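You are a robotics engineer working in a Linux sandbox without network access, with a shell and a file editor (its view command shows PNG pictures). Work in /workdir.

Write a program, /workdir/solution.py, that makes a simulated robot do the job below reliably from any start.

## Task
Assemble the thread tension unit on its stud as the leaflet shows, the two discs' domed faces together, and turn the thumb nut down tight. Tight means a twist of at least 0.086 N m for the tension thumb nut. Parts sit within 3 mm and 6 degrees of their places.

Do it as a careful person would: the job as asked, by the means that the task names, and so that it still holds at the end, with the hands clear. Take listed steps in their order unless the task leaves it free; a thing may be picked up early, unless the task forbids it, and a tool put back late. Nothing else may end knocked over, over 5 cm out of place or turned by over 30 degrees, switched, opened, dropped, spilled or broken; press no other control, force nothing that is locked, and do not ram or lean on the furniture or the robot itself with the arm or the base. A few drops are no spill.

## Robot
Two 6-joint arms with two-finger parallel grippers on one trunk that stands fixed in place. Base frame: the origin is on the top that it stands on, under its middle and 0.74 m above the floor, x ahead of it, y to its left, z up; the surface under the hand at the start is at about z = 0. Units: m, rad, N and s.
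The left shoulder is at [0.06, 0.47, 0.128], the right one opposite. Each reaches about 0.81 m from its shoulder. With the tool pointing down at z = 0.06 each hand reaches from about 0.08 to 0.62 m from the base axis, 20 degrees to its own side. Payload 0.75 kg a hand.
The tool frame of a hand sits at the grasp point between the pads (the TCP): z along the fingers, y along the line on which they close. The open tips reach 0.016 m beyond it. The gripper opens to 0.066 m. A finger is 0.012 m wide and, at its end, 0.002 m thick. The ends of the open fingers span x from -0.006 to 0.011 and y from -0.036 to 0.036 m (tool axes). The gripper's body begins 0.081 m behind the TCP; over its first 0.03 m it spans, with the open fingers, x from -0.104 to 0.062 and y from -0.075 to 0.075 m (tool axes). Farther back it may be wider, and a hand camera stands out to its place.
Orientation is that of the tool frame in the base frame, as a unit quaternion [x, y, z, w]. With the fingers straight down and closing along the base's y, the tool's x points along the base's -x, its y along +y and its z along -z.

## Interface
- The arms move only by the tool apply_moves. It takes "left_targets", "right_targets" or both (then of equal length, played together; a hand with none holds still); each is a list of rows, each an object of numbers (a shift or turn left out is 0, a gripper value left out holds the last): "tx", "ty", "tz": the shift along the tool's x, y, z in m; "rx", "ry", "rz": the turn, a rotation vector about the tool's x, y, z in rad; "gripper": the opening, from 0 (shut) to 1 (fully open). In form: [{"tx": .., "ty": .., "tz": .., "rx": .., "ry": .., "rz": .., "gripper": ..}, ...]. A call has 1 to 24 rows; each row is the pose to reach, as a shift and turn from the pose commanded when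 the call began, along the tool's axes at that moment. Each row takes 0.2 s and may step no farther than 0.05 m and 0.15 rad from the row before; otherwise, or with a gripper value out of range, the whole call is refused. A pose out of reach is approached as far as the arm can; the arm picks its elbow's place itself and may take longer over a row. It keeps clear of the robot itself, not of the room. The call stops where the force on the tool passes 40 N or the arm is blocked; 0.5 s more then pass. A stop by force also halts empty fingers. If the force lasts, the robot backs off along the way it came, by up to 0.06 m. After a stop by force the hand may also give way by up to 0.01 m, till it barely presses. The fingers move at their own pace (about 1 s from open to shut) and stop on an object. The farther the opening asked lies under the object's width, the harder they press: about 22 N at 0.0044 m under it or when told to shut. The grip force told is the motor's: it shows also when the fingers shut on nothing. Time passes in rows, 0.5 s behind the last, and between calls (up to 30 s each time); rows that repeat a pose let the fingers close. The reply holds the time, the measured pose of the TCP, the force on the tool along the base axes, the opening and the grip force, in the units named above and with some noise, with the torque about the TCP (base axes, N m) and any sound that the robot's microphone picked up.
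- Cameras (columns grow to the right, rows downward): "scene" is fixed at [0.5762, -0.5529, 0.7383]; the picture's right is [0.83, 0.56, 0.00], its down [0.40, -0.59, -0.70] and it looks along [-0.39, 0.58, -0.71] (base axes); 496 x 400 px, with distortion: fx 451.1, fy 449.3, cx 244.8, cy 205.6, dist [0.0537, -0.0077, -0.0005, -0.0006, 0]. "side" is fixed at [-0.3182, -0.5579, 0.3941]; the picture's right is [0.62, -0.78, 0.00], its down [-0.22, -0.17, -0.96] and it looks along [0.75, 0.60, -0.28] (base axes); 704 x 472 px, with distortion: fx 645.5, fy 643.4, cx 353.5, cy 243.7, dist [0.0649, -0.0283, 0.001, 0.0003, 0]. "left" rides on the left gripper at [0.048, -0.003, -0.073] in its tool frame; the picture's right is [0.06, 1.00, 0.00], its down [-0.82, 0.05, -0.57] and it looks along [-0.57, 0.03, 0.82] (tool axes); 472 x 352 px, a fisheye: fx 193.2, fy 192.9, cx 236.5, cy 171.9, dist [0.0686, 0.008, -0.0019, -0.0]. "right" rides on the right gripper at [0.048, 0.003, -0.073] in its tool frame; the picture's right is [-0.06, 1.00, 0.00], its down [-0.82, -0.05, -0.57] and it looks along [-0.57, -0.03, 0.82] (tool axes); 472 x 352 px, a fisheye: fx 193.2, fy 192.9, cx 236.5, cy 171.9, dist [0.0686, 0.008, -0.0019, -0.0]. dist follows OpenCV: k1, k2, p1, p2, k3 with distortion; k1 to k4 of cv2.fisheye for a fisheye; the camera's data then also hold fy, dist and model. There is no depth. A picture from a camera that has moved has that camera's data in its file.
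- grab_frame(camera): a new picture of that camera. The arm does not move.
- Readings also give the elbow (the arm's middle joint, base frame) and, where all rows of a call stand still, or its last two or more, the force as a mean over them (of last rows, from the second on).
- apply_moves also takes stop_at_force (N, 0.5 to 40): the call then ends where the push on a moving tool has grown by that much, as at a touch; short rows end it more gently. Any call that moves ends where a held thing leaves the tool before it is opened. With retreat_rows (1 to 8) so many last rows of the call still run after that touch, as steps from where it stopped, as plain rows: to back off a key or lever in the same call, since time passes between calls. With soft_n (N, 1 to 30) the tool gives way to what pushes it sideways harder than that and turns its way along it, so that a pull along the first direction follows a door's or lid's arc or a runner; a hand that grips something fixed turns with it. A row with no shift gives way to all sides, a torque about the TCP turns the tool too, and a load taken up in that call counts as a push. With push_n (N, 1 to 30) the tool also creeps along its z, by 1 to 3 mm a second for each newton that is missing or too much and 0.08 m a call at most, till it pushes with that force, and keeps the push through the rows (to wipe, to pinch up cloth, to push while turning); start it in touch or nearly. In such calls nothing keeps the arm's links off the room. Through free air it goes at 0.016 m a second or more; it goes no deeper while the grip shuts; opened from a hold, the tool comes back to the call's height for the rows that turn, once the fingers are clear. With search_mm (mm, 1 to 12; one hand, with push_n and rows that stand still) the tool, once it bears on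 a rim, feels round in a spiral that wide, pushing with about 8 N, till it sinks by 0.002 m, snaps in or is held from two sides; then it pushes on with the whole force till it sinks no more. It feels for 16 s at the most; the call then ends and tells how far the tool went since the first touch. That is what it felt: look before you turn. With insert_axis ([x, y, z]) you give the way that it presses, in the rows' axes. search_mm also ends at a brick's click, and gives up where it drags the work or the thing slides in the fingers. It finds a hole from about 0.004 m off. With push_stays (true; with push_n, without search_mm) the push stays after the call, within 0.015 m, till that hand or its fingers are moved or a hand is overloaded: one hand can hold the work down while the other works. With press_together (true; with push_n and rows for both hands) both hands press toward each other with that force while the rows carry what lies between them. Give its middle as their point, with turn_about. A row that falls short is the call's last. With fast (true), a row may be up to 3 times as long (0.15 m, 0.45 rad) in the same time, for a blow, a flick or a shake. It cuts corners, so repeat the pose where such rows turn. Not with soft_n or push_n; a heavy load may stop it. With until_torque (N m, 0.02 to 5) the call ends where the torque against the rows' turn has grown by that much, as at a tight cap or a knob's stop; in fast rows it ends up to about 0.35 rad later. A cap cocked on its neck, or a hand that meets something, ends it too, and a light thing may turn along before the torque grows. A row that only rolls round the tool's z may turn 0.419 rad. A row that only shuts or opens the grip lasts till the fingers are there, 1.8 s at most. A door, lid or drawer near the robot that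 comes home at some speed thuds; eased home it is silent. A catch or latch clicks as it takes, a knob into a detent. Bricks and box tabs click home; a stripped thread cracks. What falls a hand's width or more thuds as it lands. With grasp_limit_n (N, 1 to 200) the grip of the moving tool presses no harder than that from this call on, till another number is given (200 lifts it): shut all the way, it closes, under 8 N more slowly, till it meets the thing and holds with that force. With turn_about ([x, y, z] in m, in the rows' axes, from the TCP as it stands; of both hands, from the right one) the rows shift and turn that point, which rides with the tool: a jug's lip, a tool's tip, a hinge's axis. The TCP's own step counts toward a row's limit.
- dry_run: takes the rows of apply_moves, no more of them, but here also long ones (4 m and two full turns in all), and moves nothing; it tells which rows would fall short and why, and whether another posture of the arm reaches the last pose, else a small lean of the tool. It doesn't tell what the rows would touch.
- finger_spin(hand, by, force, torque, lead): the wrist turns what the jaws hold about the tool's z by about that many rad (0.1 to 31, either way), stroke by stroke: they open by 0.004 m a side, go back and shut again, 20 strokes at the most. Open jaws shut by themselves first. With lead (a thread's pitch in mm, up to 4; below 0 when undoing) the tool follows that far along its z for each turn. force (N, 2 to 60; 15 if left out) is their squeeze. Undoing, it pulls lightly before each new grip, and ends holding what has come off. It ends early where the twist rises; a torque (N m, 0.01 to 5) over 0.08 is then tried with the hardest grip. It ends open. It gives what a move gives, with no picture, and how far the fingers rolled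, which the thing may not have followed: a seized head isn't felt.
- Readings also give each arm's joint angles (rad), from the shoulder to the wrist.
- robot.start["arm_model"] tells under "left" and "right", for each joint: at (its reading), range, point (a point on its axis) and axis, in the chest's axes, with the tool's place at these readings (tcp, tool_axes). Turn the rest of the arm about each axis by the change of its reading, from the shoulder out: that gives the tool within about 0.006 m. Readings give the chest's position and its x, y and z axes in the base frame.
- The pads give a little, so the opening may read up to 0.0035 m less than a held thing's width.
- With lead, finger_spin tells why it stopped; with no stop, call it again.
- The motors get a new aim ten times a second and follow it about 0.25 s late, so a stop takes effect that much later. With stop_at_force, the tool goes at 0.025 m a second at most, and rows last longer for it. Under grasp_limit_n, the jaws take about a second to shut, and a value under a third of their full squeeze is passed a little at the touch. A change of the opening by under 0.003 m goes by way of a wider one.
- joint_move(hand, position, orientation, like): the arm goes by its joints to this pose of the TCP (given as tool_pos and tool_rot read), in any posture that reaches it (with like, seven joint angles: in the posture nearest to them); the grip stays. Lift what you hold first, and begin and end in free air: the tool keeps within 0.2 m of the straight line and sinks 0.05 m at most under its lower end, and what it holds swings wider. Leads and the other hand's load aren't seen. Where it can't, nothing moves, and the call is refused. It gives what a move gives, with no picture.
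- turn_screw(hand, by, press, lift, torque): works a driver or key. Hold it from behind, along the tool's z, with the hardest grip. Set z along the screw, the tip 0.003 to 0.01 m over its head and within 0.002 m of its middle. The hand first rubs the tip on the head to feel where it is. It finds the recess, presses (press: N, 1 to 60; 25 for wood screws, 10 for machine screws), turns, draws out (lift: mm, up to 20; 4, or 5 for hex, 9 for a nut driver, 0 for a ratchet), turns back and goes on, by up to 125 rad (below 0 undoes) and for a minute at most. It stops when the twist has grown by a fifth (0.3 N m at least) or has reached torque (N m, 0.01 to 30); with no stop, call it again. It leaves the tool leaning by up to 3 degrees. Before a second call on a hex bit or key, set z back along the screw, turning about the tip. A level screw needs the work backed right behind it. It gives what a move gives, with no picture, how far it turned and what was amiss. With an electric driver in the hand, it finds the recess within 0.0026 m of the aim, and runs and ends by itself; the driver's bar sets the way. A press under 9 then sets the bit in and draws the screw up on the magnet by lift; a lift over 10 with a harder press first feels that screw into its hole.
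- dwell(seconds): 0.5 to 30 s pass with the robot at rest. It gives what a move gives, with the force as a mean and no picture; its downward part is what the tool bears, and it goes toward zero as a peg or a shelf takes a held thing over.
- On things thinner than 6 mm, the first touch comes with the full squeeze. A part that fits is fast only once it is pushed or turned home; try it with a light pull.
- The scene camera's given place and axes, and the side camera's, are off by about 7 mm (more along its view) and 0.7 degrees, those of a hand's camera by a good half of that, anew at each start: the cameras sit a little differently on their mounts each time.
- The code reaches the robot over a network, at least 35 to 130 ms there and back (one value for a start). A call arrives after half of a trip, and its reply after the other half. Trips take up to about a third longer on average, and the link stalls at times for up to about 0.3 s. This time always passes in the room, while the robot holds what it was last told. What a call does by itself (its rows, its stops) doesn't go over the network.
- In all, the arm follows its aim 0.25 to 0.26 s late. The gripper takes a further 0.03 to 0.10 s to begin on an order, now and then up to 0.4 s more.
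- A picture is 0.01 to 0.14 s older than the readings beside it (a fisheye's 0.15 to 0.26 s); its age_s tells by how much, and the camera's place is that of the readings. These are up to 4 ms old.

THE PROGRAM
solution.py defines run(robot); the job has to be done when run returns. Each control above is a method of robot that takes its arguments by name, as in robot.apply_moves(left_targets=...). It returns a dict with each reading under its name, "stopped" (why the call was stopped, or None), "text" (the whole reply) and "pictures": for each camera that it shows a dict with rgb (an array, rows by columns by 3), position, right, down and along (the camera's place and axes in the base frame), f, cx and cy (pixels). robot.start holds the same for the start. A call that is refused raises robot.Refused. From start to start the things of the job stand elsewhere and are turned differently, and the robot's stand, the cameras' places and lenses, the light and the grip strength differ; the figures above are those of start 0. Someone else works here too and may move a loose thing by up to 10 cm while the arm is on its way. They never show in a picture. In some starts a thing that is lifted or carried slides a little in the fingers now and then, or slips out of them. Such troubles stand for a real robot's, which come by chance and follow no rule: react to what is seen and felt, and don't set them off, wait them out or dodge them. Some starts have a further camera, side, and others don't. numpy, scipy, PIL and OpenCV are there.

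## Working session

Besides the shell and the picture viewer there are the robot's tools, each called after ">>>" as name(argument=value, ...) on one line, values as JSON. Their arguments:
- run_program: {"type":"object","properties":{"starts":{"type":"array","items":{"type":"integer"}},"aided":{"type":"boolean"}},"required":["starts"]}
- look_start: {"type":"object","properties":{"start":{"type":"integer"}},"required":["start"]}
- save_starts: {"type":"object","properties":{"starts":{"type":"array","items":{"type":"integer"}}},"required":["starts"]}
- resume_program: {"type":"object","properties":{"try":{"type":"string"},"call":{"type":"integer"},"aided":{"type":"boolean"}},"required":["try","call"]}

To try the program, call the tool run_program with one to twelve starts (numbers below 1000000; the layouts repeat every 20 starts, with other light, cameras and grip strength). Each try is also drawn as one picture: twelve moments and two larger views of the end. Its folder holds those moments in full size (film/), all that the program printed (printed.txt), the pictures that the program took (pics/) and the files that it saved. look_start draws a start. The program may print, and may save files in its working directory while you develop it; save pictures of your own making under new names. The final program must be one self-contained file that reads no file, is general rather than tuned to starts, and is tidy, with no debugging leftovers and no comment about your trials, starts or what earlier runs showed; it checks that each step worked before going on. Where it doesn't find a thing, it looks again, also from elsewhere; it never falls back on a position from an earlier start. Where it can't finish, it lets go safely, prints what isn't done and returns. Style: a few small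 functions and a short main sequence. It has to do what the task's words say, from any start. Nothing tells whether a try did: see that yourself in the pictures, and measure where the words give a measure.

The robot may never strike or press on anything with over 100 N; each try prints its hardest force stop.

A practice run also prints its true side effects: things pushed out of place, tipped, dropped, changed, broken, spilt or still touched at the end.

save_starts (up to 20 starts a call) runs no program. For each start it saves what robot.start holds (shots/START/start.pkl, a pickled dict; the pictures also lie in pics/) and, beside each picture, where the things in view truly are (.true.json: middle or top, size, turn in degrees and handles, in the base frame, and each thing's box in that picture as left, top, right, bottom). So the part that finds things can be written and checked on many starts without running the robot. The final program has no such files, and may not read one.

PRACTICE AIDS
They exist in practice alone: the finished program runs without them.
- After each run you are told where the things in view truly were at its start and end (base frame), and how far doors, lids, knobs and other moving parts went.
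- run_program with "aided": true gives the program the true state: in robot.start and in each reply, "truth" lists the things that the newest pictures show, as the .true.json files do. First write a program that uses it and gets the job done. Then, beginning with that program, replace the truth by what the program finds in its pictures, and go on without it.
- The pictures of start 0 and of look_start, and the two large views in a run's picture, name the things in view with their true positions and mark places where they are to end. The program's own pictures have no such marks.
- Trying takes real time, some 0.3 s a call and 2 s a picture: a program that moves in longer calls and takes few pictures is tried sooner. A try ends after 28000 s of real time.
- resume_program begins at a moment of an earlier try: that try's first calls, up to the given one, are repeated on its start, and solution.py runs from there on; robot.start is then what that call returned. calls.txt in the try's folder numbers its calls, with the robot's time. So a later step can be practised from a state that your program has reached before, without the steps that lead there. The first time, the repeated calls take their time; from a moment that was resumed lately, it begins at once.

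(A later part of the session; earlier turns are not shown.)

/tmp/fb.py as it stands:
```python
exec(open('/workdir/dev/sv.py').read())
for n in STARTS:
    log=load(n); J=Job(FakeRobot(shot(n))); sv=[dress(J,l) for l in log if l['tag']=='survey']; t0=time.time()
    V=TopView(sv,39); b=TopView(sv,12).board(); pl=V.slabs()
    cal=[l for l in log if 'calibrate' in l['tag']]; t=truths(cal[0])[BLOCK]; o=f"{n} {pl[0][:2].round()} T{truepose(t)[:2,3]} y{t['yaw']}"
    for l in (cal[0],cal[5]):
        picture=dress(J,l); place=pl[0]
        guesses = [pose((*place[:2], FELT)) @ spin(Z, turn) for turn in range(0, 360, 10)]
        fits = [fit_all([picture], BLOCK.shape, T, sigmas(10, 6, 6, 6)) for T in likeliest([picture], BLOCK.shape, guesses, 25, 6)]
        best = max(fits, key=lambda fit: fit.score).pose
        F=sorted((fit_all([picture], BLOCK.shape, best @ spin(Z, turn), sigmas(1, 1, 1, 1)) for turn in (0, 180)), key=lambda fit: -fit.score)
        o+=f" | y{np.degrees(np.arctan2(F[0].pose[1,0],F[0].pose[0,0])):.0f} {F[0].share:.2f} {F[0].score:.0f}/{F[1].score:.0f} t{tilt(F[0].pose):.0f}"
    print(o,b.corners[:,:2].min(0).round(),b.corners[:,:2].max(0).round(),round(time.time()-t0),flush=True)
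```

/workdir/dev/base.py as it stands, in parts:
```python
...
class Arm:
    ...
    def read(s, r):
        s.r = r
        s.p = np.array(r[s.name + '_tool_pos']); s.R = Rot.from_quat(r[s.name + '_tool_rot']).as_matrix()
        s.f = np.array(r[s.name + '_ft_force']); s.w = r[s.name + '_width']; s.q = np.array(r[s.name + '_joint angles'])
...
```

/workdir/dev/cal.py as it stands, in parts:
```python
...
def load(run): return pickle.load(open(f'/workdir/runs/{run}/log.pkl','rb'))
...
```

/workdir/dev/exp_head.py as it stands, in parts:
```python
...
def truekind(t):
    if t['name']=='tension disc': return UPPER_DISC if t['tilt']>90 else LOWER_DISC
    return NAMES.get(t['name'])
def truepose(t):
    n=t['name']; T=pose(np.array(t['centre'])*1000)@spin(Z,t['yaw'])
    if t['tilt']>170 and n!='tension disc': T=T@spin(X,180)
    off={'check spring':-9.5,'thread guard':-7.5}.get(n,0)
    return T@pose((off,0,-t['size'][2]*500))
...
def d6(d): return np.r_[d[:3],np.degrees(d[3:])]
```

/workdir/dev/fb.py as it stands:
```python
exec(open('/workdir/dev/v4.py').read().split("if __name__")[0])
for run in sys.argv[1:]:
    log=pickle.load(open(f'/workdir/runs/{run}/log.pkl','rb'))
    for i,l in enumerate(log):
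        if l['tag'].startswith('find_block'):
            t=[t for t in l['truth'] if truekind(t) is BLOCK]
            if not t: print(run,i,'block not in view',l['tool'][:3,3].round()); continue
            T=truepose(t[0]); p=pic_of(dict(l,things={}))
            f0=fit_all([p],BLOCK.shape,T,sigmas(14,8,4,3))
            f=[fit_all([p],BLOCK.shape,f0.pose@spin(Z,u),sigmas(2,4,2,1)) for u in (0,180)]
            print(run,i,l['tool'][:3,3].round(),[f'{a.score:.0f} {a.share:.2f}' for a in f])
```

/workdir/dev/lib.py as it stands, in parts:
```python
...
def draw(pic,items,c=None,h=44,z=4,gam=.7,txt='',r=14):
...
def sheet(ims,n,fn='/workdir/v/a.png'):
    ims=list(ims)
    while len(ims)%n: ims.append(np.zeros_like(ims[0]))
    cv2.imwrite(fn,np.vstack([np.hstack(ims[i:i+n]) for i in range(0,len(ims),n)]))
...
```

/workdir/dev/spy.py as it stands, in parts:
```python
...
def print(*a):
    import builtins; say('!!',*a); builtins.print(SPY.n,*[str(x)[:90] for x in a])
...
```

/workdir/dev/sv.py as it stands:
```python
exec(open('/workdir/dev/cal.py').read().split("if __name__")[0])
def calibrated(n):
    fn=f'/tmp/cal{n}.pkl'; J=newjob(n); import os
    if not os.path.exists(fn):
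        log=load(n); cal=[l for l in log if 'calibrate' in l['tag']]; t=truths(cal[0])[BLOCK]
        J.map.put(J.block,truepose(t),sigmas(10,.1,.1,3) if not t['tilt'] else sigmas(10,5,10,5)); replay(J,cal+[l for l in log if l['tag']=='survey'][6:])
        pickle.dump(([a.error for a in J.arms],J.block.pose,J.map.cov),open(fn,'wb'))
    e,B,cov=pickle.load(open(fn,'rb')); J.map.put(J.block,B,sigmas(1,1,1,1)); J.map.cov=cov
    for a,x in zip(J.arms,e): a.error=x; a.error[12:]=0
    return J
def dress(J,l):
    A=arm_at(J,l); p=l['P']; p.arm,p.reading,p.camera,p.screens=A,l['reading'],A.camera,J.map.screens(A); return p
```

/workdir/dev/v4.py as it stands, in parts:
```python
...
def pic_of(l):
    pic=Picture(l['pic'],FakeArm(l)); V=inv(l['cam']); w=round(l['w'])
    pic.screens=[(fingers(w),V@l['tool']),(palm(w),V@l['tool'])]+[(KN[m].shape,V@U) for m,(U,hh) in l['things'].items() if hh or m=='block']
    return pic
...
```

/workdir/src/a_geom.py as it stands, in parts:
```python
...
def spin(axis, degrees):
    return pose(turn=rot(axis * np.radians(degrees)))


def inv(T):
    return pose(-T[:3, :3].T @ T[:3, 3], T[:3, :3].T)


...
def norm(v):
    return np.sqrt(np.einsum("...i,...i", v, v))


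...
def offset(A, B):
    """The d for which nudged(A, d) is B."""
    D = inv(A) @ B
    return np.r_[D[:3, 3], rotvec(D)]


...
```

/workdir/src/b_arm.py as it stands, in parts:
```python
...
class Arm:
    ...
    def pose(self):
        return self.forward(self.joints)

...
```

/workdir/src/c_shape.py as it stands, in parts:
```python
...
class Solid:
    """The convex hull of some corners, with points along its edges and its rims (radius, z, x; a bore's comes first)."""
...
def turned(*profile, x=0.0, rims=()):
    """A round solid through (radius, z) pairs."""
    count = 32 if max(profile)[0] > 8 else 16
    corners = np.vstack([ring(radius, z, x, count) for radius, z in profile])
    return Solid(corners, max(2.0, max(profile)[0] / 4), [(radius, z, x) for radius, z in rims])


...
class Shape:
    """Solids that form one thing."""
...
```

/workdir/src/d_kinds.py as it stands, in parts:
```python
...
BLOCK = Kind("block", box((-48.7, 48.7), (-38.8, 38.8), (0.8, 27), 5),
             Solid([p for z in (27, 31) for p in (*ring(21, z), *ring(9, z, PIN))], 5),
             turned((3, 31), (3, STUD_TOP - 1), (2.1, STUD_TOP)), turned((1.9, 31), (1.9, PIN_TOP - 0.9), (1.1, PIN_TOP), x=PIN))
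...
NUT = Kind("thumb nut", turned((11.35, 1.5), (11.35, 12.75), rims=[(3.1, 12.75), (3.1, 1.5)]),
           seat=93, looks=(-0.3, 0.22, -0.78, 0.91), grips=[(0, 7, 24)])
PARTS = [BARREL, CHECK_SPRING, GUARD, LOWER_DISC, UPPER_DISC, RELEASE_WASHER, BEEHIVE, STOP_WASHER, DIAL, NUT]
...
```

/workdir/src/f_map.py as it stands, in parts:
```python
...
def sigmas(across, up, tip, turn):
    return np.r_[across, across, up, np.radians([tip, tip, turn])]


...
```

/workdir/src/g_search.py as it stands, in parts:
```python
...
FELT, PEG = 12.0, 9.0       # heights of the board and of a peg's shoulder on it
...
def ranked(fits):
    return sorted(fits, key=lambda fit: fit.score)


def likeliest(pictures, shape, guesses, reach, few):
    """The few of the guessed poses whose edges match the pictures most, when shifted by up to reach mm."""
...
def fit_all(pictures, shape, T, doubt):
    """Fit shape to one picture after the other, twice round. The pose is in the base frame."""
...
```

View /workdir/v/a.png

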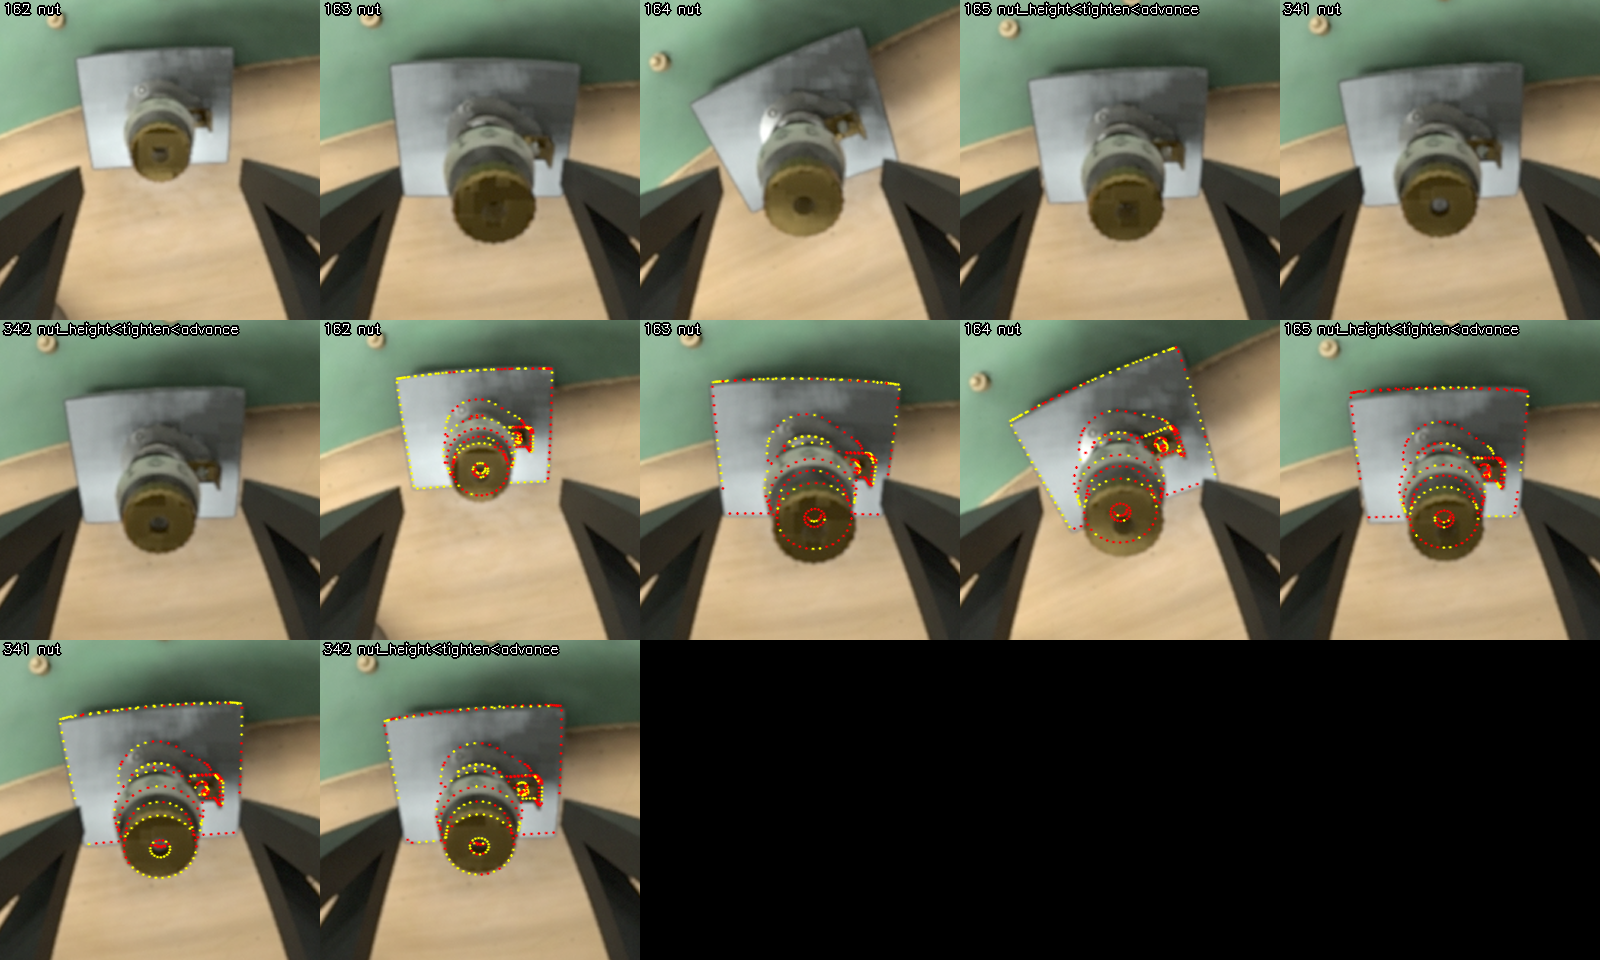

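```bash
cd /workdir && python3 - <<'E'
exec(open('/workdir/dev/v4.py').read().split("if __name__")[0])
for run,sel in (('025_start15',range(191,197)),('025_start17',[206,207,208,272,273,274]),('025_start18',[164,165,166,341,342])):
    log=pickle.load(open(f'runs/{run}/log.pkl','rb'))
    for i in sel:
        l=log[i]; t={truekind(t):t for t in l['truth']}
        print(run,i,l['tag'],l['shares'],l['tool'][:3,3].round(1),[(k.name,np.round(np.array(t[k]['centre'])*1000,1),t[k]['yaw'],t[k]['tilt']) for k in (BLOCK,NUT) if k in t])
E
sed -n '772,784p' runs/025_start15/calls.txt | cut -c1-250; for s in 0 1 4 7 8 13 14; do echo == $s; sed -n '/== thumb nut/,$p' runs/025_start$s/trace.txt | grep -E "nut z|stop|twist|!!" | sed -E 's/ +#[0-9]+ nut z / /; s/Trel\[[-0-9]+,[-0-9]+,/T/; s/\] t[0-9]+//; s/T\[([-0-9]+,[-0-9]+),[0-9]+\]/B\1/; s/ t[0-9]+$//; s/^ *[0-9]+ +//' | tr '\n' ';'; echo; done
```

```text
025_start15 191 nut {'block': 0.91} [384.4  20.6 124.7] [('block', array([388.,  26.,  64.]), -112.0, 0), ('thumb nut', array([388.,  26., 112.]), 161.0, 0)]
025_start15 192 nut {'block': 0.92} [384.1  19.7 134.3] [('block', array([388.,  26.,  64.]), -112.0, 0), ('thumb nut', array([388.,  26., 112.]), 59.0, 0)]
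025_start15 193 nut {'block': 0.42} [389.8  23.1 128.5] [('block', array([387.,  26.,  64.]), -112.0, 0), ('thumb nut', array([387.,  26., 112.]), 59.0, 0)]
025_start15 194 nut_height<tighten<advance {'block': None} [387.3  23.8 127.6] [('block', array([386.,  26.,  64.]), -114.0, 0), ('thumb nut', array([386.,  26., 112.]), 43.0, 0)]
025_start15 195 survey<advance<persist {} [390.4 199.8 190. ] [('block', array([386.,  26.,  64.]), -114.0, 0), ('thumb nut', array([386.,  26., 112.]), 43.0, 0)]
025_start15 196 survey<advance<persist {} [270.3 201.  190.5] [('block', array([386.,  26.,  64.]), -114.0, 0), ('thumb nut', array([386.,  26., 112.]), 43.0, 0)]
025_start17 206 nut {'block': 0.82} [342.5 -30.2 155.2] [('block', array([345., -33.,  64.]), -12.0, 0), ('thumb nut', array([345., -33., 118.]), 133.0, 0)]
025_start17 207 nut_height<tighten<advance {'block': None} [347.3 -33.5 132.4] [('block', array([345., -33.,  64.]), -12.0, 0), ('thumb nut', array([345., -33., 117.]), -42.0, 0)]
025_start17 208 survey<advance<persist {} [390.2 201.9 191. ] [('block', array([345., -33.,  64.]), -12.0, 0), ('thumb nut', array([345., -33., 117.]), -42.0, 0)]
025_start17 272 nut {'block': 0.55} [344.1 -28.6 127.8] [('block', array([344., -33.,  64.]), -12.0, 0), ('thumb nut', array([344., -33., 112.]), 171.0, 0)]
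025_start17 273 nut_height<tighten<advance {'block': None} [341.9 -30.8 125.7] [('block', array([345., -35.,  64.]), -14.0, 0), ('thumb nut', array([345., -35., 112.]), 156.0, 0)]
025_start17 274 survey<advance<persist {} [388.  197.8 189.7] [('block', array([345., -35.,  64.]), -14.0, 0), ('thumb nut', array([345., -35., 112.]), 156.0, 0)]
025_start18 164 nut {'block': 0.57} [ 159.8 -198.9  119.6] [('block', array([ 172., -200.,   60.]), -99.0, 11), ('thumb nut', array([ 161., -200.,  113.]), -57.0, 11)]
025_start18 165 nut_height<tighten<advance {'block': None} [ 163.2 -198.8  123.9] [('block', array([ 172., -200.,   60.]), -99.0, 11), ('thumb nut', array([ 161., -200.,  112.]), 141.0, 11)]
025_start18 166 survey<advance<persist {} [392.6 202.  190.4] [('block', array([ 172., -200.,   60.]), -99.0, 11), ('thumb nut', array([ 161., -200.,  112.]), 141.0, 11)]
025_start18 341 nut {'block': 0.58} [ 161.4 -200.7  119.2] [('block', array([ 170., -200.,   60.]), -98.0, 11), ('thumb nut', array([ 161., -200.,  107.]), 169.0, 11)]
025_start18 342 nut_height<tighten<advance {'block': None} [ 161.8 -201.2  123.2] [('block', array([ 170., -200.,   60.]), -98.0, 11), ('thumb nut', array([ 161., -200.,  107.]), 107.0, 11)]
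772 1635.4 s apply_moves
773 1635.5 s grab_frame
774 1636.8 s apply_moves
775 1637.8 s apply_moves
776 1638.8 s apply_moves
777 1640.2 s apply_moves
778 1641.7 s apply_moves
779 1643.3 s apply_moves
780 1644.9 s apply_moves
781 1646.3 s apply_moves
782 1646.3 s grab_frame
783 1649.7 s apply_moves
784 1649.8 s grab_frame
== 0
96.0 s77 T100 y21 B342,-21 y45;97.2 s83 T98 y-155 B342,-21 y45;97.3 s81 T98 y48 B342,-21 y45;97.1 s81 T98 y-128 B342,-21 y45;96.7 s83 T98 y71 B342,-21 y45;96.3 s85 T96 y-110 B342,-21 y45;95.9 s79 T96 y75 B342,-21 y45;95.6 s81 T96 y-89 B342,-21 y45;95.0 s84 T96 y92 B342,-21 y45;94.5 s83 T94 y-87 B342,-21 y45;94.0 s80 T94 y93 B342,-21 y45;93.4 s80 T94 y-88 B342,-21 y45;stop;93.0 s77 T94 y102 B342,-21 y45;twist 0.036;93.0 s81 T94 y86 B342,-21 y45;stop;93.0 s76 T94 y67 B342,-21 y45;twist 0.061;93.0 s87 T94 y50 B342,-21 y45;stop;93.1 s84 T94 y46 B342,-21 y45;twist 0.114;92.2 s86 T94 y34 B342,-23 y43;twist 0.17;92.7 s77 T94 y32 B342,-23 y43;twist 0.145;!! The tension unit is assembled and the thumb nut is tight.;
== 1
95.4 s68 T99 y-90 B317,28 y122;97.3 s66 T98 y89 B317,28 y122;98.0 s72 T98 y-85 B317,28 y122;97.5 s67 T97 y108 B317,28 y122;96.9 s72 T97 y-70 B317,28 y122;96.8 s68 T96 y113 B317,28 y122;96.2 s69 T96 y-63 B317,28 y122;95.6 s71 T95 y131 B317,28 y122;95.2 s76 T95 y-45 B317,28 y122;95.0 s70 T94 y139 B317,28 y122;94.6 s65 T94 y-24 B317,28 y122;94.0 s70 T93 y159 B317,28 y122;93.5 s67 T93 y-15 B317,28 y122;stop;93.0 s71 T93 y-93 B317,28 y122;twist 0.153;92.5 s76 T94 y-109 B316,29 y121;twist 0.132;!! The tension unit is assembled and the thumb nut is tight.;
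== 4
95.8 s70 T100 y-80 B380,21 y-81;96.6 s76 T98 y115 B380,21 y-81;96.6 s71 T98 y-66 B380,21 y-81;96.1 s67 T98 y115 B380,21 y-81;95.8 s75 T98 y-66 B380,21 y-81;95.9 s69 T96 y115 B380,21 y-81;94.8 s74 T96 y-65 B380,21 y-81;95.1 s67 T96 y115 B380,21 y-81;94.8 s69 T96 y-67 B380,22 y-81;stop;94.5 s68 T94 y-178 B380,22 y-81;twist 0.039;94.5 s68 T94 y165 B379,23 y-81;94.1 s67 T94 y4 B379,23 y-81;93.8 s73 T94 y-170 B379,23 y-81;stop;92.9 s64 T94 y8 B379,23 y-81;twist 0.044;93.1 s62 T94 y-8 B379,23 y-81;stop;93.2 s59 T94 y-11 B379,23 y-81;twist 0.08;93.0 s68 T94 y-28 B378,24 y-82;twist 0.146;92.9 s69 T94 y-44 B377,24 y-83;twist 0.26;!! The tension unit is assembled and the thumb nut is tight.;
== 7
95.9 s76 T100 y-168 B213,-67 y-165;97.4 s76 T98 y15 B213,-67 y-165;stop;97.7 s75 T98 y-161 B213,-67 y-165;97.3 s82 T98 y33 B213,-67 y-165;96.9 s77 T98 y-140 B213,-67 y-165;97.2 s76 T96 y42 B213,-67 y-165;96.2 s80 T96 y-125 B213,-66 y-165;95.9 s76 T95 y59 B213,-67 y-166;95.6 s75 T95 y-121 B213,-67 y-166;95.3 s81 T94 y70 B213,-67 y-166;94.8 s79 T94 y-104 B213,-67 y-166;94.5 s78 T93 y83 B213,-67 y-166;94.0 s77 T93 y-95 B213,-67 y-166;93.9 s78 T93 y-173 B213,-67 y-166;stop;93.7 s81 T93 y-176 B213,-67 y-166;twist 0.155;94.0 s75 T94 y171 B213,-68 y-167;twist 0.266;!! The tension unit is assembled and the thumb nut is tight.;
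== 8
95.5 s68 T100 y-40 B231,36 y38;97.5 s65 T98 y145 B231,36 y38;97.4 s72 T98 y-32 B231,36 y38;97.8 s71 T98 y159 B231,36 y38;97.0 s74 T98 y-9 B231,36 y38;96.7 s71 T96 y174 B231,36 y38;96.4 s76 T96 y11 B231,36 y38;96.2 s73 T96 y-167 B231,36 y38;95.6 s73 T96 y17 B231,36 y38;95.4 s72 T94 y-149 B231,36 y38;95.0 s71 T94 y36 B231,36 y38;94.5 s74 T94 y-144 B231,36 y38;94.3 s78 T94 y54 B231,36 y38;stop;94.0 s70 T94 y-102 B231,37 y38;twist 0.144;93.9 s79 T94 y-118 B231,37 y38;twist 0.133;!! The tension unit is assembled and the thumb nut is tight.;
== 13
STOP stopped in row 9 (right hand): the held thing left the tool; the commanded pose is now the measured one;!! Trying again: the right arm was stopped: stopped in row 9 (right hand): the held thing left the tool; the commanded pose is now the measured one.;!! Trying again: the thumb nut has slipped out of the fingers.;96.0 s80 T100 y87 B341,-48 y100;98.5 s77 T98 y-89 B341,-48 y100;98.6 s87 T98 y93 B341,-48 y100;98.2 s83 T98 y-87 B341,-48 y100;97.8 s82 T98 y97 B341,-48 y100;96.9 s75 T96 y-68 B341,-48 y100;96.3 s80 T96 y115 B341,-48 y100;95.7 s81 T96 y-56 B341,-48 y100;95.0 s80 T96 y131 B341,-48 y100;stop;94.1 s84 T94 y-40 B341,-48 y100;twist 0.065;93.9 s78 T94 y-57 B340,-48 y100;twist 0.021;94.0 s86 T94 y-74 B340,-48 y100;93.7 s79 T94 y116 B340,-48 y100;93.3 s80 T94 y-61 B340,-48 y100;93.2 s81 T94 y125 B340,-48 y100;stop;93.2 s77 T94 y97 B340,-48 y100;twist 0.097;92.9 s85 T94 y81 B340,-48 y100;twist 0.18;93.0 s79 T94 y66 B340,-48 y100;twist 0.248;!! The tension unit is assembled and the thumb nut is tight.;
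== 14
99.6 s72 T100 y-149 B397,45 y-61;98.8 s74 T98 y41 B397,45 y-62;98.6 s72 T98 y-131 B397,45 y-62;98.5 s72 T98 y52 B397,45 y-62;98.2 s76 T98 y-128 B397,45 y-62;stop;97.6 s74 T96 y106 B397,45 y-62;97.3 s77 T96 y-64 B397,45 y-62;96.8 s73 T96 y117 B397,45 y-62;96.1 s70 T96 y-63 B397,46 y-62;stop;95.9 s72 T96 y137 B397,46 y-62;twist 0.005;94.9 s75 T96 y120 B397,46 y-62;94.9 s75 T94 y-41 B397,46 y-62;94.4 s75 T94 y143 B396,46 y-62;93.8 s72 T94 y-34 B397,46 y-62;stop;93.2 s73 T94 y-150 B397,46 y-62;twist 0.116;93.4 s66 T94 y-167 B396,46 y-62;twist 0.165;92.8 s76 T94 y-176 B395,46 y-63;twist 0.219;!! The tension unit is assembled and the thumb nut is tight.;
```

```bash
cd /workdir && ls runs/025_start1; for s in 0 1 8 15 18; do ls runs/025_start$s/*.txt runs/025_start$s/*.json 2>/dev/null | head -5; done; cat dev/lib.py | head -30; timeout 500 python3 dev/fb.py 025_start15 025_start17 025_start18 | awk 'NR<=9 || (NR>=64 && NR<=72)'
```

```text
calls.txt
film
film.png
log.pkl
pics
printed.txt
solution.py
start.pkl
trace.txt
runs/025_start0/calls.txt
runs/025_start0/printed.txt
runs/025_start0/trace.txt
runs/025_start1/calls.txt
runs/025_start1/printed.txt
runs/025_start1/trace.txt
runs/025_start8/calls.txt
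runs/025_start8/printed.txt
runs/025_start8/trace.txt
runs/025_start15/calls.txt
runs/025_start15/printed.txt
runs/025_start15/trace.txt
runs/025_start18/calls.txt
runs/025_start18/printed.txt
runs/025_start18/trace.txt
import glob,pickle,time,json,sys
for f in sorted(glob.glob('/workdir/src/[a-y]*.py')): exec(compile(open(f).read(),f,'exec'))
np.set_printoptions(precision=2, suppress=True, linewidth=170)
def draw(pic,items,c=None,h=44,z=4,gam=.7,txt='',r=14):
    "items: (shape,T,screens)"
    tr=[]
    for it in items:
        P,Tn=pic.edges(*it)
        if len(P): uv,n=pic.trace(it[1],P,Tn); tr.append((uv,*pic.seek(uv,n,1.5)))
    if c is None: c=pic.project(items[0][1][:3,3]+items[0][1][:3,:3]@items[0][0].corners.mean(0))
    M=np.array([[1/z,0,c[0]-h],[0,1/z,c[1]-h]])
    im=cv2.warpAffine(((pic.rgb[...,::-1]/255)**gam*255).astype(np.uint8),M,(int(2*h*z),int(2*h*z)),flags=cv2.INTER_CUBIC|cv2.WARP_INVERSE_MAP)
    for uv,d,w in tr:
        for u,dd,ww in zip(uv,d,w):
            cv2.circle(im,tuple(int(round(a*16)) for a in (u-c+h)*z),r,(0,255,255) if abs(dd)<.6 and ww>.3 else (0,0,255),-1,cv2.LINE_AA,4)
    if txt: cv2.putText(im,txt,(3,13),0,.45,(0,0,0),3); cv2.putText(im,txt,(3,13),0,.45,(255,255,255),1)
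    return im
def sheet(ims,n,fn='/workdir/v/a.png'):
    ims=list(ims)
    while len(ims)%n: ims.append(np.zeros_like(ims[0]))
    cv2.imwrite(fn,np.vstack([np.hstack(ims[i:i+n]) for i in range(0,len(ims),n)]))
class FakeRobot:
    def __init__(s,start): s.start=start
def shot(n): return pickle.load(open(f'/workdir/shots/{n}/start.pkl','rb'))
NAMES={'tension stud block':BLOCK,'spring barrel':BARREL,'check spring':CHECK_SPRING,'thread guard':GUARD,'release washer':RELEASE_WASHER,'stop washer':STOP_WASHER,'beehive spring':BEEHIVE,'numbered dial':DIAL,'tension thumb nut':NUT}
def truekind(t):
    if t['name']=='tension disc': return UPPER_DISC if t['tilt']>90 else LOWER_DISC
    return NAMES.get(t['name'])
def truepose(t):
    n=t['name']; T=pose(np.array(t['centre'])*1000)@spin(Z,t['yaw'])
025_start15 14 [404. -13. 189.] ['290 0.87', '225 0.78']
025_start15 209 [386.  55. 187.] ['139 0.62', '96 0.56']
025_start15 210 [402.  54. 189.] ['208 0.71', '161 0.63']
025_start15 211 [385.  40. 184.] ['203 0.77', '71 0.53']
025_start15 212 [348.  13. 184.] ['74 0.52', '32 0.45']
025_start15 213 [342.  42. 180.] ['51 0.50', '-20 0.36']
025_start15 214 [324.  30. 180.] ['175 0.65', '95 0.53']
025_start15 215 [ 83. 400. 188.] ['188 0.71', '169 0.68']
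025_start15 216 [ 98. 391. 187.] ['0 0.00', '0 0.00']
025_start15 355 [ 76. 387. 190.] ['103 0.94', '103 0.94']
025_start17 14 [341. -44. 184.] ['377 0.94', '305 0.83']
025_start17 222 [331. -50. 183.] ['16 0.43', '5 0.41']
025_start17 223 [327. -34. 189.] ['60 0.50', '83 0.53']
025_start17 224 [346. -46. 184.] ['149 0.64', '128 0.61']
025_start17 225 [  83. -400.  189.] ['228 0.78', '191 0.72']
025_start17 226 [  76. -385.  187.] ['262 0.87', '224 0.79']
025_start17 227 [  98. -393.  188.] ['0 0.00', '0 0.00']
025_start17 228 [ 81. 402. 189.] ['205 0.75', '144 0.64']
```

```bash
cd /workdir && sed -n '/== thread guard/,/== upper/p' runs/025_start17/trace.txt | cut -c1-190; echo; sed -n '/== beehive/,/== numbered/p' runs/025_start7/trace.txt | cut -c1-190
```

```text
 200 == thread guard cpu 85 real 538
 210   #62 exam [266,-142] release washer [265,-144,22] t0 T[265,-145,23] y-90 t0 | relea 43 0.79; thumb 19 0.53;
 220   #65 exam [198,-94] thumb nut [199,-95,19] t0 T[199,-96,19] y-145 t0 | thumb 47 0.73; relea 11 0.50;
 251 survey: 11 spots; block [345,-32,12] y-12 t0 T[345,-33,64] y-12 t0 cpu 112
 261   #82 exam [266,280] | stop / -4 0.36; stop  -6 0.33;
 272   #85 exam [264,-224] | stop / -6 0.33; stop  -7 0.32;
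 283   #88 exam [356,140] lower disc [356,140,24] t0 T[355,140,23] y-90 t0 | lower 43 0.76; upper 39 0.76;
 293   #91 exam [356,220] upper disc [356,220,24] t0 T[355,220,23] y-90 t180 | upper 96 0.92; lower 87 0.91;
 303   #94 exam [266,206] | relea -9 0.31; lower/ -18 0.28;
 313   #97 exam [194,278] thread guard [189,271,14] t45 T[187,271,14] y-103 t46 | threa/ 55 0.74; thumb -4 0.37;
 315   pick left x28.7 lean 10 turn 0 tool t42 > #100 w10.8
 328    #101 bring  [32.6,-0.1,14.8] sw-10 s0 w10.8 at t45 T[187,270,40] y-92 t47
 335   put down [256,22,12] y0 t0
 339   pick right x28.7 lean 10 turn 0 tool t10 > #104 w11.2
 350    #105 bring  [32.4,-0.3,12.4] sw-10 s76 w11.2 at t1 T[262,17,39] y10 t1
 352    #106 fit    [32.5,-0.3,11.9] sw-11 s73 rel[0.6,-1.4,142.9] t0 y-0 Trel[0,-1,142] t0 y0
 356    #107 thread [32.6,-0.3,11.7] sw-11 s79 rel[-0.1,0.1,111.5] t0 y-0 Trel[0,0,110] t1 y0
 358    #108 sink   [32.6,-0.3,11.3] sw-11 s77 rel[-0.6,-0.1,99.9] t2 y-0 Trel[0,0,98] t1 y0 ~1
 362    #109 sink   [32.7,-0.3,11.3] sw-11 s80 rel[0.2,0.3,88.6] t3 y-0 Trel[1,1,88] t3 y0 ~2
 365    #110 sink   [32.7,-0.3,11.4] sw-11 s78 rel[-0.3,0.3,77.2] t4 y-0 Trel[1,1,76] t4 y0
 368    #111 sink   [32.7,-0.3,11.4] sw-10 s76 rel[0.0,-0.5,68.4] t4 y0 Trel[1,1,68] t5 y0
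 377    #112 thread [32.7,-0.2,11.6] sw-10 s83 rel[-0.6,-0.2,61.8] t0 y-0 Trel[0,1,60] t1 y-1 ~1
 382    #113 sink   [32.7,-0.1,11.5] sw-10 s85 rel[-0.2,-0.2,52.8] t1 y-0 Trel[0,1,52] t1 y-1
 391   #115 SEAT 53 0.79 best 53 0.79 [-1,0,50] y-1 t1 Trel[0,0,50] t0 y-1 want 49.5 T[345,-33,64] y-12 t0
 391 == lower disc cpu 341 real 1603
 395   pick left x0 lean 10 turn -45 tool t10
 396 !! Trying again: the lower disc is not where it was.
 425 survey: 10 spots; block [345,-32,12] y-12 t0 T[345,-33,64] y-12 t0 cpu 345
 435   #133 exam [356,140] lower disc [356,140,24] t0 T[355,140,23] y-90 t0 | lower 43 0.76; upper 39 0.76;
 437   pick left x0 lean 10 turn -45 tool t10 > #136 w28.8
 445    #137 bring  [3.8,0.2,12.3] sw-9 s75 w28.8 at t1 T[354,140,46] y-90 t0
 447    #138 fit    [3.7,0.2,12.3] sw-10 s63 rel[1.7,0.2,134.3] t1 Trel[1,0,134] t1
 452    #139 thread [3.7,0.2,12.3] sw-10 s71 rel[0.7,1.1,109.6] t1 Trel[1,1,109] t1
 455    #140 sink   [3.7,0.2,12.4] sw-10 s71 rel[-0.2,0.3,99.7] t2 Trel[0,1,99] t2
 464   #142 SEAT 26 0.83 best 20 0.82 [0,0,51] y0 t3 Trel[0,0,51] t0 want 51 T[345,-33,64] y-12 t0
 464 == upper disc cpu 358 real 1841

 379 == beehive spring cpu 160 real 1168
 411 survey: 10 spots; block [210,-66,12] y-165 t0 T[213,-67,64] y-165 t0 cpu 163
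 420   #124 exam [284,-358] beehive spring [283,-358,19] t0 T[287,-358,19] y-21 t0 | beehi 31 0.75; stop  23 0.65;
 422   pick right x0 lean 0 turn 60 tool t0 > #127 w19.6
 434    #128 bring  [4.6,0.1,16.5] sw0 s70 w19.4 at t2 T[286,-357,45] y-20 t1
 437    #129 fit    [4.6,0.1,16.3] sw1 s82 rel[0.7,-1.5,139.7] t1 Trel[2,-1,140] t1
 441    #130 thread [4.6,0.2,16.3] sw1 s79 rel[0.5,-0.1,110.5] t0 Trel[1,0,110] t1
 446    #131 sink   [4.6,0.2,16.2] sw1 s83 rel[-0.2,0.2,100.2] t2 Trel[0,0,100] t2
 456   #133 SEAT 24 0.75 best 25 0.77 [0,0,64] y0 t2 Trel[0,0,63] t0 want 63 T[213,-67,64] y-165 t0
 456 == stop washer cpu 174 real 1404
 467   #136 exam [262,-300] stop washer [261,-300,23] t0 T[265,-300,23] y-90 t0 | stop  33 0.76; thumb -11 0.31;
 469   pick right x0 lean 0 turn 45 tool t0 > #139 w16.8
 479    #140 bring  [3.3,0.0,13.1] sw-0 s84 w16.8 at t0 T[265,-299,47] y-90 t0
 481    #141 fit    [3.3,0.0,13.1] sw-0 s83 rel[0.1,-0.9,138.8] t0 Trel[1,-1,139] t1
 484    #142 thread [3.3,0.0,13.0] sw-1 s80 rel[-0.4,-0.3,111.3] t0 Trel[0,0,111] t0
 492    #143 sink   [3.4,0.0,13.0] sw-1 s80 rel[0.4,0.3,98.0] t3 Trel[1,0,98] t2
 502   #145 SEAT 20 0.75 best 22 0.76 [0,0,77] y0 t4 Trel[0,0,77] t0 want 77 T[213,-67,64] y-165 t0
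 502 == numbered dial cpu 185 real 1548
```

```bash
cd /workdir && cat > dev/fb2.py <<'E'
exec(open('/workdir/dev/v4.py').read().split("if __name__")[0])
stack=Shape(*BLOCK.shape.solids,*(Solid(s.corners+Z*k.seat,3) for k in PARTS for s in k.shape.solids))
for run in sys.argv[1:]:
    log=pickle.load(open(f'/workdir/runs/{run}/log.pkl','rb')); n=0
    for i,l in enumerate(log):
        if l['tag'].startswith('find_block') and i>30:
            t=[t for t in l['truth'] if truekind(t) is BLOCK]
            if not t: continue
            T=truepose(t[0]); p=pic_of(dict(l,things={}))
            if norm(l['tool'][:2,3]-T[:2,3])>70: continue
            n+=1
            if n>6: break
            place=np.r_[l['tool'][:2,3]+l['tool'][:2,0]*20+l['tool'][:2,2]*150,0]; t0=time.process_time(); o=[]
            for shape in (stack,):
                guesses = [pose((*place[:2], FELT)) @ spin(Y, tip) @ spin(Z, turn) for turn in range(0, 180, 6) for tip in (0, -12)]
                fits = [fit_all([p], shape, G, sigmas(14, 8, 4, 3)) for G in likeliest([p], shape, guesses, 40, 5)]
                worse, better = ranked(fit_all([p], shape, ranked(fits)[-1].pose @ spin(Z, turn), sigmas(2, 4, 2, 1)) for turn in (0, 180))
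                o+=[f'{better.score:.0f} {better.share:.2f} / {worse.score:.0f}',d6(offset(T,better.pose)).round()]
            print(run,i,(place-T[:3,3])[:2].round(),*o,f'{time.process_time()-t0:.1f}s')
E
timeout 550 python3 dev/fb2.py 025_start15 025_start17 025_start18
```

```text
Traceback (most recent call last):
  File "/workdir/dev/fb2.py", line 18, in <module>
    o+=[f'{better.score:.0f} {better.share:.2f} / {worse.score:.0f}',d6(offset(T,better.pose)).round()]
                                                                     ^^
NameError: name 'd6' is not defined
```

```bash
cd /workdir && sed -i '2i def d6(d): return np.r_[d[:3],np.degrees(d[3:])]' dev/fb2.py && timeout 550 python3 dev/fb2.py 025_start15 025_start17 025_start18
```

```text
025_start15 209 [ 6. 19.] 167 0.60 / 157 [ 5.  1.  0.  2. -2. -1.] 8.4s
025_start15 210 [ 7. 20.] 228 0.66 / 130 [ 3. -0. -0.  0.  1. -1.] 7.5s
025_start15 211 [ 9. 22.] 292 0.77 / 171 [ 4. -0. -0.  0. -0. -1.] 8.4s
025_start15 212 [-32. -22.] 57 0.46 / 21 [  4.  -1.   3.  -0.   0. -13.] 8.2s
025_start15 213 [-34. -23.] -235 0.13 / -255 [ 34. -21.  -0.   0.   0.  48.] 8.9s
025_start15 214 [-32. -22.] 141 0.54 / 43 [ 4.  2. -1.  1.  0. -3.] 10.6s
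025_start17 222 [-8. -8.] 9 0.41 / -84 [-1. -1.  4. -2.  3. 65.] 10.6s
025_start17 223 [-8. -6.] 127 0.57 / 79 [ 4.  1. -4. -2. -7. -1.] 11.7s
025_start17 224 [-9. -8.] 210 0.64 / 195 [ 0.  1. -1. -0. -1. -1.] 11.6s
025_start17 245 [-11.  -8.] -97 0.28 / -109 [ -9. -10.   0.   0.   0.  60.] 13.7s
025_start17 246 [-8. -6.] -34 0.36 / -62 [ 2.  0.  4. -3. -3. 34.] 11.3s
025_start17 247 [-9. -8.] 199 0.64 / 178 [  2.   2.   3.  -3.   0. 180.] 8.1s
025_start18 180 [-11.  24.] 288 0.78 / 196 [ -2.   9.  -0.   1. -18. 179.] 7.5s
025_start18 181 [-13.  21.] -241 0.10 / -270 [-19. -16.   4.   0.   0.  -3.] 11.4s
025_start18 182 [-11.  22.] -254 0.16 / -296 [-20. -15.   4.   3. -18. 176.] 13.2s
025_start18 203 [-9. 23.] 303 0.77 / 265 [-2.  9.  0. 12.  1. -1.] 8.8s
025_start18 204 [-10.  23.] -189 0.15 / -218 [-21. -14.   4.  11.  -7.  81.] 14.3s
025_start18 205 [-10.  22.] 271 0.66 / 87 [-2. 10. -0. 12.  2. -0.] 11.1s
```

```bash
cd /workdir && cat > dev/fb3.py <<'E'
exec(open('/workdir/dev/v4.py').read().split("if __name__")[0])
ims=[]
for run,sel in (('025_start17',[14,222,223,224,245]),('025_start15',[14,209,210,212,213]),('025_start18',[14,180,181,182,204])):
    log=pickle.load(open(f'/workdir/runs/{run}/log.pkl','rb'))
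    for i in sel:
        l=log[i]; t=[t for t in l['truth'] if truekind(t) is BLOCK]; T=truepose(t[0]); p=pic_of(dict(l,things={}))
        ims.append(draw(p,[(BLOCK.shape,inv(l['cam'])@T)],h=80,z=2,txt=f'{run} {i}',r=10))
sheet(ims,5)
E
python3 dev/fb3.py
```

```text
(no output)
```

View /workdir/v/a.png

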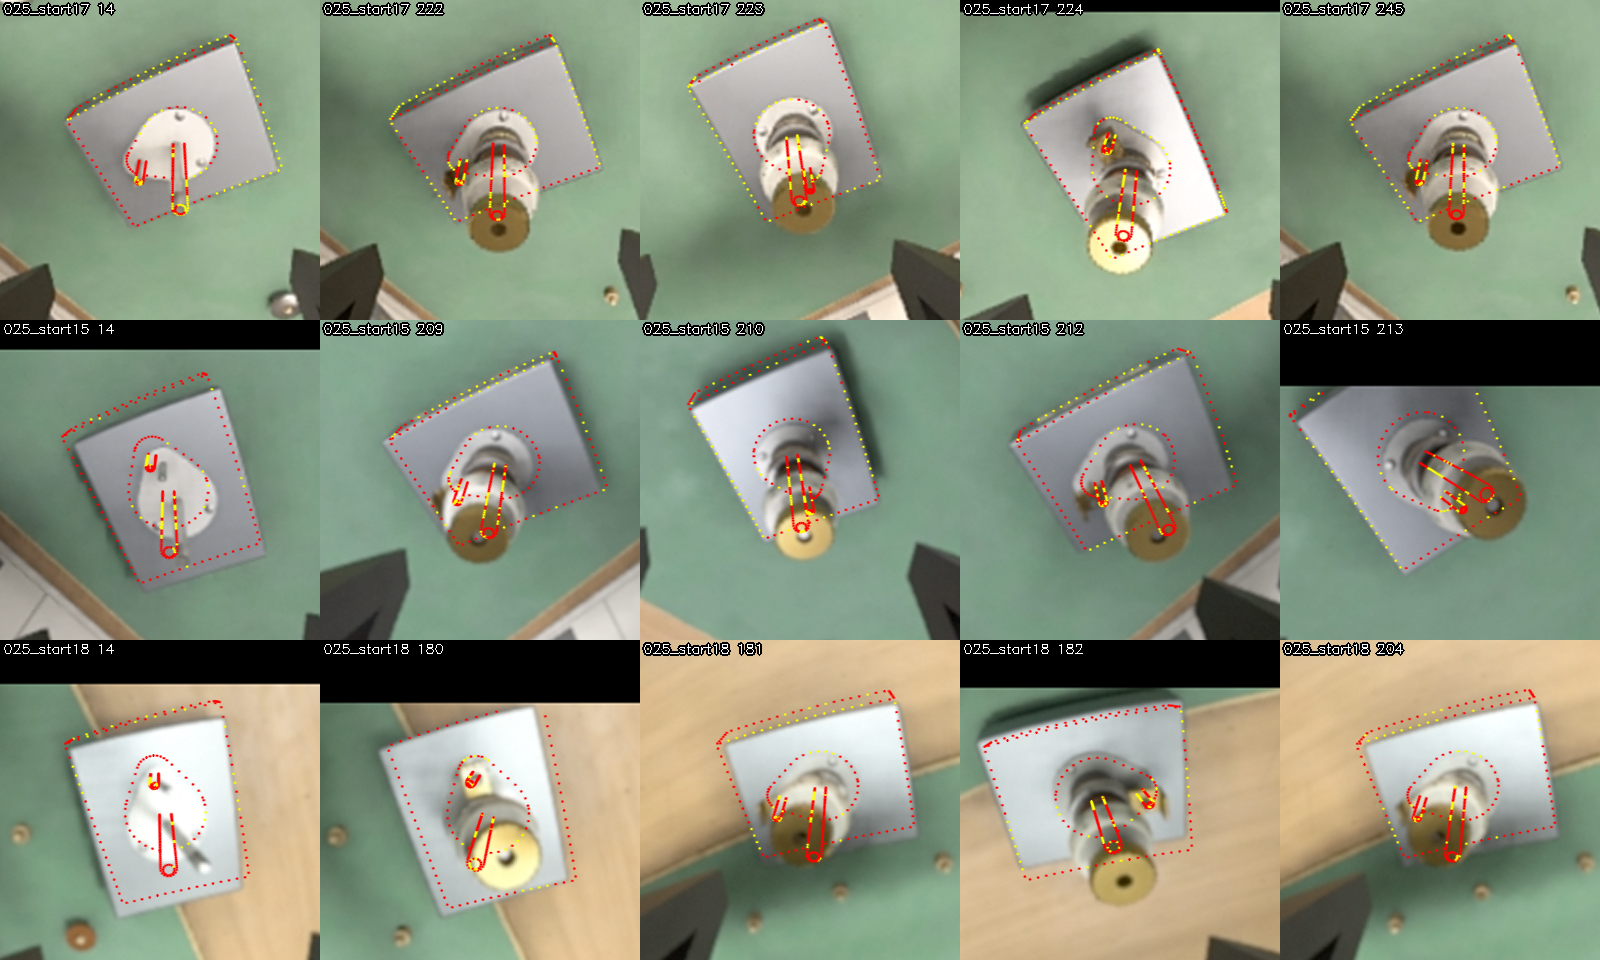

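```bash
cd /workdir && cat > dev/fb2.py <<'E'
exec(open('/workdir/dev/v4.py').read().split("if __name__")[0])
def d6(d): return np.r_[d[:3],np.degrees(d[3:])]
occ=Shape(*BLOCK.shape.solids,turned((15,31),(18,82),(12,112)))
occ.bare[-1][:]=False
rng=np.random.default_rng(0)
mode=sys.argv[1]
for run in sys.argv[2:]:
    log=pickle.load(open(f'/workdir/runs/{run}/log.pkl','rb')); n=0
    B=[l['things']['block'][0] for l in log if 'block' in l['things']][100]
    for i,l in enumerate(log):
        if l['tag'].startswith('find_block') and i>30:
            p=pic_of(dict(l,things={}))
            if norm(l['tool'][:2,3]-B[:2,3])>50: continue
            n+=1
            if n>6: break
            place=np.r_[B[:2,3]+rng.normal(0,10,2),0]; t0=time.process_time(); o=[]; shape=occ
            if mode=='a':
                guesses = [pose((*place[:2], FELT)) @ spin(Y, tip) @ spin(Z, turn) for turn in range(0, 180, 6) for tip in (0, -12)]
                fits = [fit_all([p], shape, G, sigmas(14, 8, 4, 3)) for G in likeliest([p], shape, guesses, 40, 5)]
                worse, better = ranked(fit_all([p], shape, ranked(fits)[-1].pose @ spin(Z, turn), sigmas(2, 4, 2, 1)) for turn in (0, 180))
                o+=[f'{better.score:.0f} {better.share:.2f} / {worse.score:.0f}',d6(offset(B,better.pose)).round()]
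            else:
                guesses = [pose((*place[:2], B[2,3]),B[:3,:3]) @ spin(Z, turn) for turn in range(-42, 48, 6)]
                b = ranked(fit_all([p], shape, G, sigmas(14, 1, 0.5, 3)) for G in likeliest([p], shape, guesses, 40, 4))[-1]
                o+=[f'{b.score:.0f} {b.share:.2f}',d6(offset(B,b.pose)).round()]
            print(mode,run,i,(place-B[:3,3])[:2].round(),*o,f'{time.process_time()-t0:.1f}s')
E
(timeout 550 python3 dev/fb2.py a 025_start15 025_start17 025_start18 > /tmp/a.txt &  timeout 550 python3 dev/fb2.py b 025_start15 025_start17 025_start18 > /tmp/b.txt; wait); cat /tmp/a.txt /tmp/b.txt
```

```text
a 025_start15 209 [ 1. -1.] 156 0.75 / 123 [ 2. -1. -1.  6. -4. -3.] 6.0s
a 025_start15 210 [6. 1.] 74 0.54 / 74 [  3.  -2.   3.   3.  -7. 177.] 5.7s
a 025_start15 211 [-5.  4.] 219 0.93 / 191 [ 0. -4. -0. -0. -0. -2.] 5.3s
a 025_start15 212 [13.  9.] 84 0.59 / 63 [-1.  2.  2. 11.  4. -2.] 7.5s
a 025_start15 232 [ -7. -13.] 133 0.71 / 108 [ 1. -0. -2.  7. -1. -2.] 5.0s
a 025_start15 233 [-6.  0.] 107 0.60 / 70 [  4.  -3.   1.   4.  -1. 177.] 5.3s
a 025_start17 222 [-23.  -2.] 105 0.63 / 98 [  4.   6.   4.  11. -14.  -1.] 3.7s
a 025_start17 223 [-12.  -7.] 99 0.62 / 80 [  4.   1.   7.   4. -11.  -0.] 6.1s
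a 025_start17 224 [-5. -3.] 175 0.78 / 160 [-3.  1. -3.  3.  4.  0.] 3.0s
a 025_start17 245 [ 4. 10.] 273 0.91 / 130 [-1. -1.  0. -2. -0. -0.] 3.7s
a 025_start17 246 [-1. 14.] 115 0.66 / 84 [ 4. -3. -2. -6. -7. -0.] 3.9s
a 025_start17 247 [-7.  4.] 196 0.79 / 186 [ 1.  3. -4.  5. -3. -0.] 3.7s
a 025_start18 180 [9. 1.] 255 0.93 / 223 [ 1. -2. -1. -1. -0.  2.] 4.4s
a 025_start18 181 [-7. -9.] 185 0.80 / 150 [ 2. -1. -1.  2. -2.  2.] 6.0s
a 025_start18 182 [-5.  2.] 231 0.83 / 196 [ 1. -1. -1.  1.  0.  2.] 4.0s
a 025_start18 203 [-10.  -2.] 245 0.92 / 209 [ 1. -2. -1. -0. -0.  2.] 4.9s
a 025_start18 204 [-2.  5.] 186 0.81 / 161 [ 2. -1. -1.  1. -2.  2.] 5.7s
a 025_start18 205 [2. 4.] 238 0.83 / 199 [ 1. -1. -1.  1.  0.  2.] 5.5s
b 025_start15 209 [ 1. -1.] 175 0.76 [ 0. -4. -1. -0. -0. -2.] 2.7s
b 025_start15 210 [6. 1.] 188 0.79 [-2. -4.  1. -0.  1. -3.] 2.6s
b 025_start15 211 [-5.  4.] 222 0.93 [ 0. -4. -0. -0. -0. -2.] 5.1s
b 025_start15 212 [13.  9.] 182 0.74 [-0. -4.  1.  0.  0. -2.] 4.0s
b 025_start15 232 [ -7. -13.] 185 0.78 [ 0. -5. -1. -1. -0. -2.] 2.6s
b 025_start15 233 [-6.  0.] 175 0.76 [-1. -4.  1. -0.  1. -3.] 1.8s
b 025_start17 222 [-23.  -2.] 281 0.93 [-1. -1.  1. -1.  0.  0.] 2.0s
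b 025_start17 223 [-12.  -7.] 226 0.88 [-1.  0. -1.  0.  1. -0.] 1.8s
b 025_start17 224 [-5. -3.] 167 0.76 [-1.  0. -1.  0.  0.  0.] 2.4s
b 025_start17 245 [ 4. 10.] 263 0.90 [-1. -1.  0. -1. -0. -0.] 1.6s
b 025_start17 246 [-1. 14.] 227 0.88 [-1. -0. -1.  0.  1. -0.] 1.9s
b 025_start17 247 [-7.  4.] 157 0.74 [-1.  1. -1.  0.  1.  0.] 2.2s
b 025_start18 180 [9. 1.] 251 0.92 [ 1. -2. -1. -0.  0.  2.] 3.2s
b 025_start18 181 [-7. -9.] 160 0.76 [ 1. -2. -1.  0. -0.  2.] 2.4s
b 025_start18 182 [-5.  2.] 235 0.83 [ 1. -1. -1.  1.  0.  2.] 2.7s
b 025_start18 203 [-10.  -2.] 246 0.92 [ 1. -2. -1. -0. -0.  2.] 3.7s
b 025_start18 204 [-2.  5.] 184 0.81 [ 2. -2. -1.  0. -0.  2.] 1.5s
b 025_start18 205 [2. 4.] 242 0.83 [ 1. -1. -1.  1.  0.  2.] 2.6s
```

```bash
cd /workdir && sed -i 's/^rng=/occ=Shape(BLOCK.shape.solids[0])\nrng=/; s/rng.normal(0,10,2)/rng.normal(0,17,2)/' dev/fb2.py && timeout 550 python3 dev/fb2.py b 025_start15 025_start17 025_start18; python3 dev/v4.py 025_start17 88,116,134,135,101 60 xo - a
```

```text
b 025_start15 209 [ 2. -2.] 151 0.76 [ 0. -1. -1.  0. -0. -2.] 2.5s
b 025_start15 210 [11.  2.] 168 0.79 [-2. -4.  1. -0.  1. -3.] 2.6s
b 025_start15 211 [-9.  6.] 179 0.98 [ 0. -4. -0.  0. -0. -2.] 3.0s
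b 025_start15 212 [22. 16.] 137 0.70 [-0. -4. -0.  0.  0. -2.] 3.0s
b 025_start15 232 [-12. -22.] 120 0.68 [ 0. -2. -1.  0. -1. -2.] 2.8s
b 025_start15 233 [-11.   1.] 139 0.72 [-1. -4.  1. -0.  1. -3.] 2.6s
b 025_start17 222 [-40.  -4.] 207 0.85 [-1. -1.  1. -1. -0.  0.] 2.6s
b 025_start17 223 [-21. -12.] 177 0.82 [-1. -0. -2.  0.  1.  0.] 2.7s
b 025_start17 224 [-9. -5.] 136 0.75 [-1.  0. -1.  1.  0.  0.] 2.5s
b 025_start17 245 [ 7. 18.] 196 0.83 [-1. -1.  1. -1. -0. -0.] 2.0s
b 025_start17 246 [-2. 23.] 178 0.82 [-1. -0. -1.  0.  1.  0.] 2.9s
b 025_start17 247 [-11.   6.] 136 0.75 [-1.  1. -1.  1.  0.  0.] 2.6s
b 025_start18 180 [15.  2.] 216 0.99 [ 1. -2. -1. -0. -0.  2.] 3.1s
b 025_start18 181 [-13. -16.] 153 0.82 [ 1. -2. -0.  0. -0.  2.] 1.7s
b 025_start18 182 [-8.  4.] 210 0.87 [ 1. -1. -1.  1.  0.  2.] 2.3s
b 025_start18 203 [-17.  -4.] 212 0.99 [ 1. -2. -0.  0. -0.  2.] 2.8s
b 025_start18 204 [-3.  9.] 180 0.89 [ 2. -2. -1.  0. -0.  2.] 2.1s
b 025_start18 205 [4. 6.] 221 0.88 [ 1. -1. -1.  1.  0.  2.] 2.6s
```

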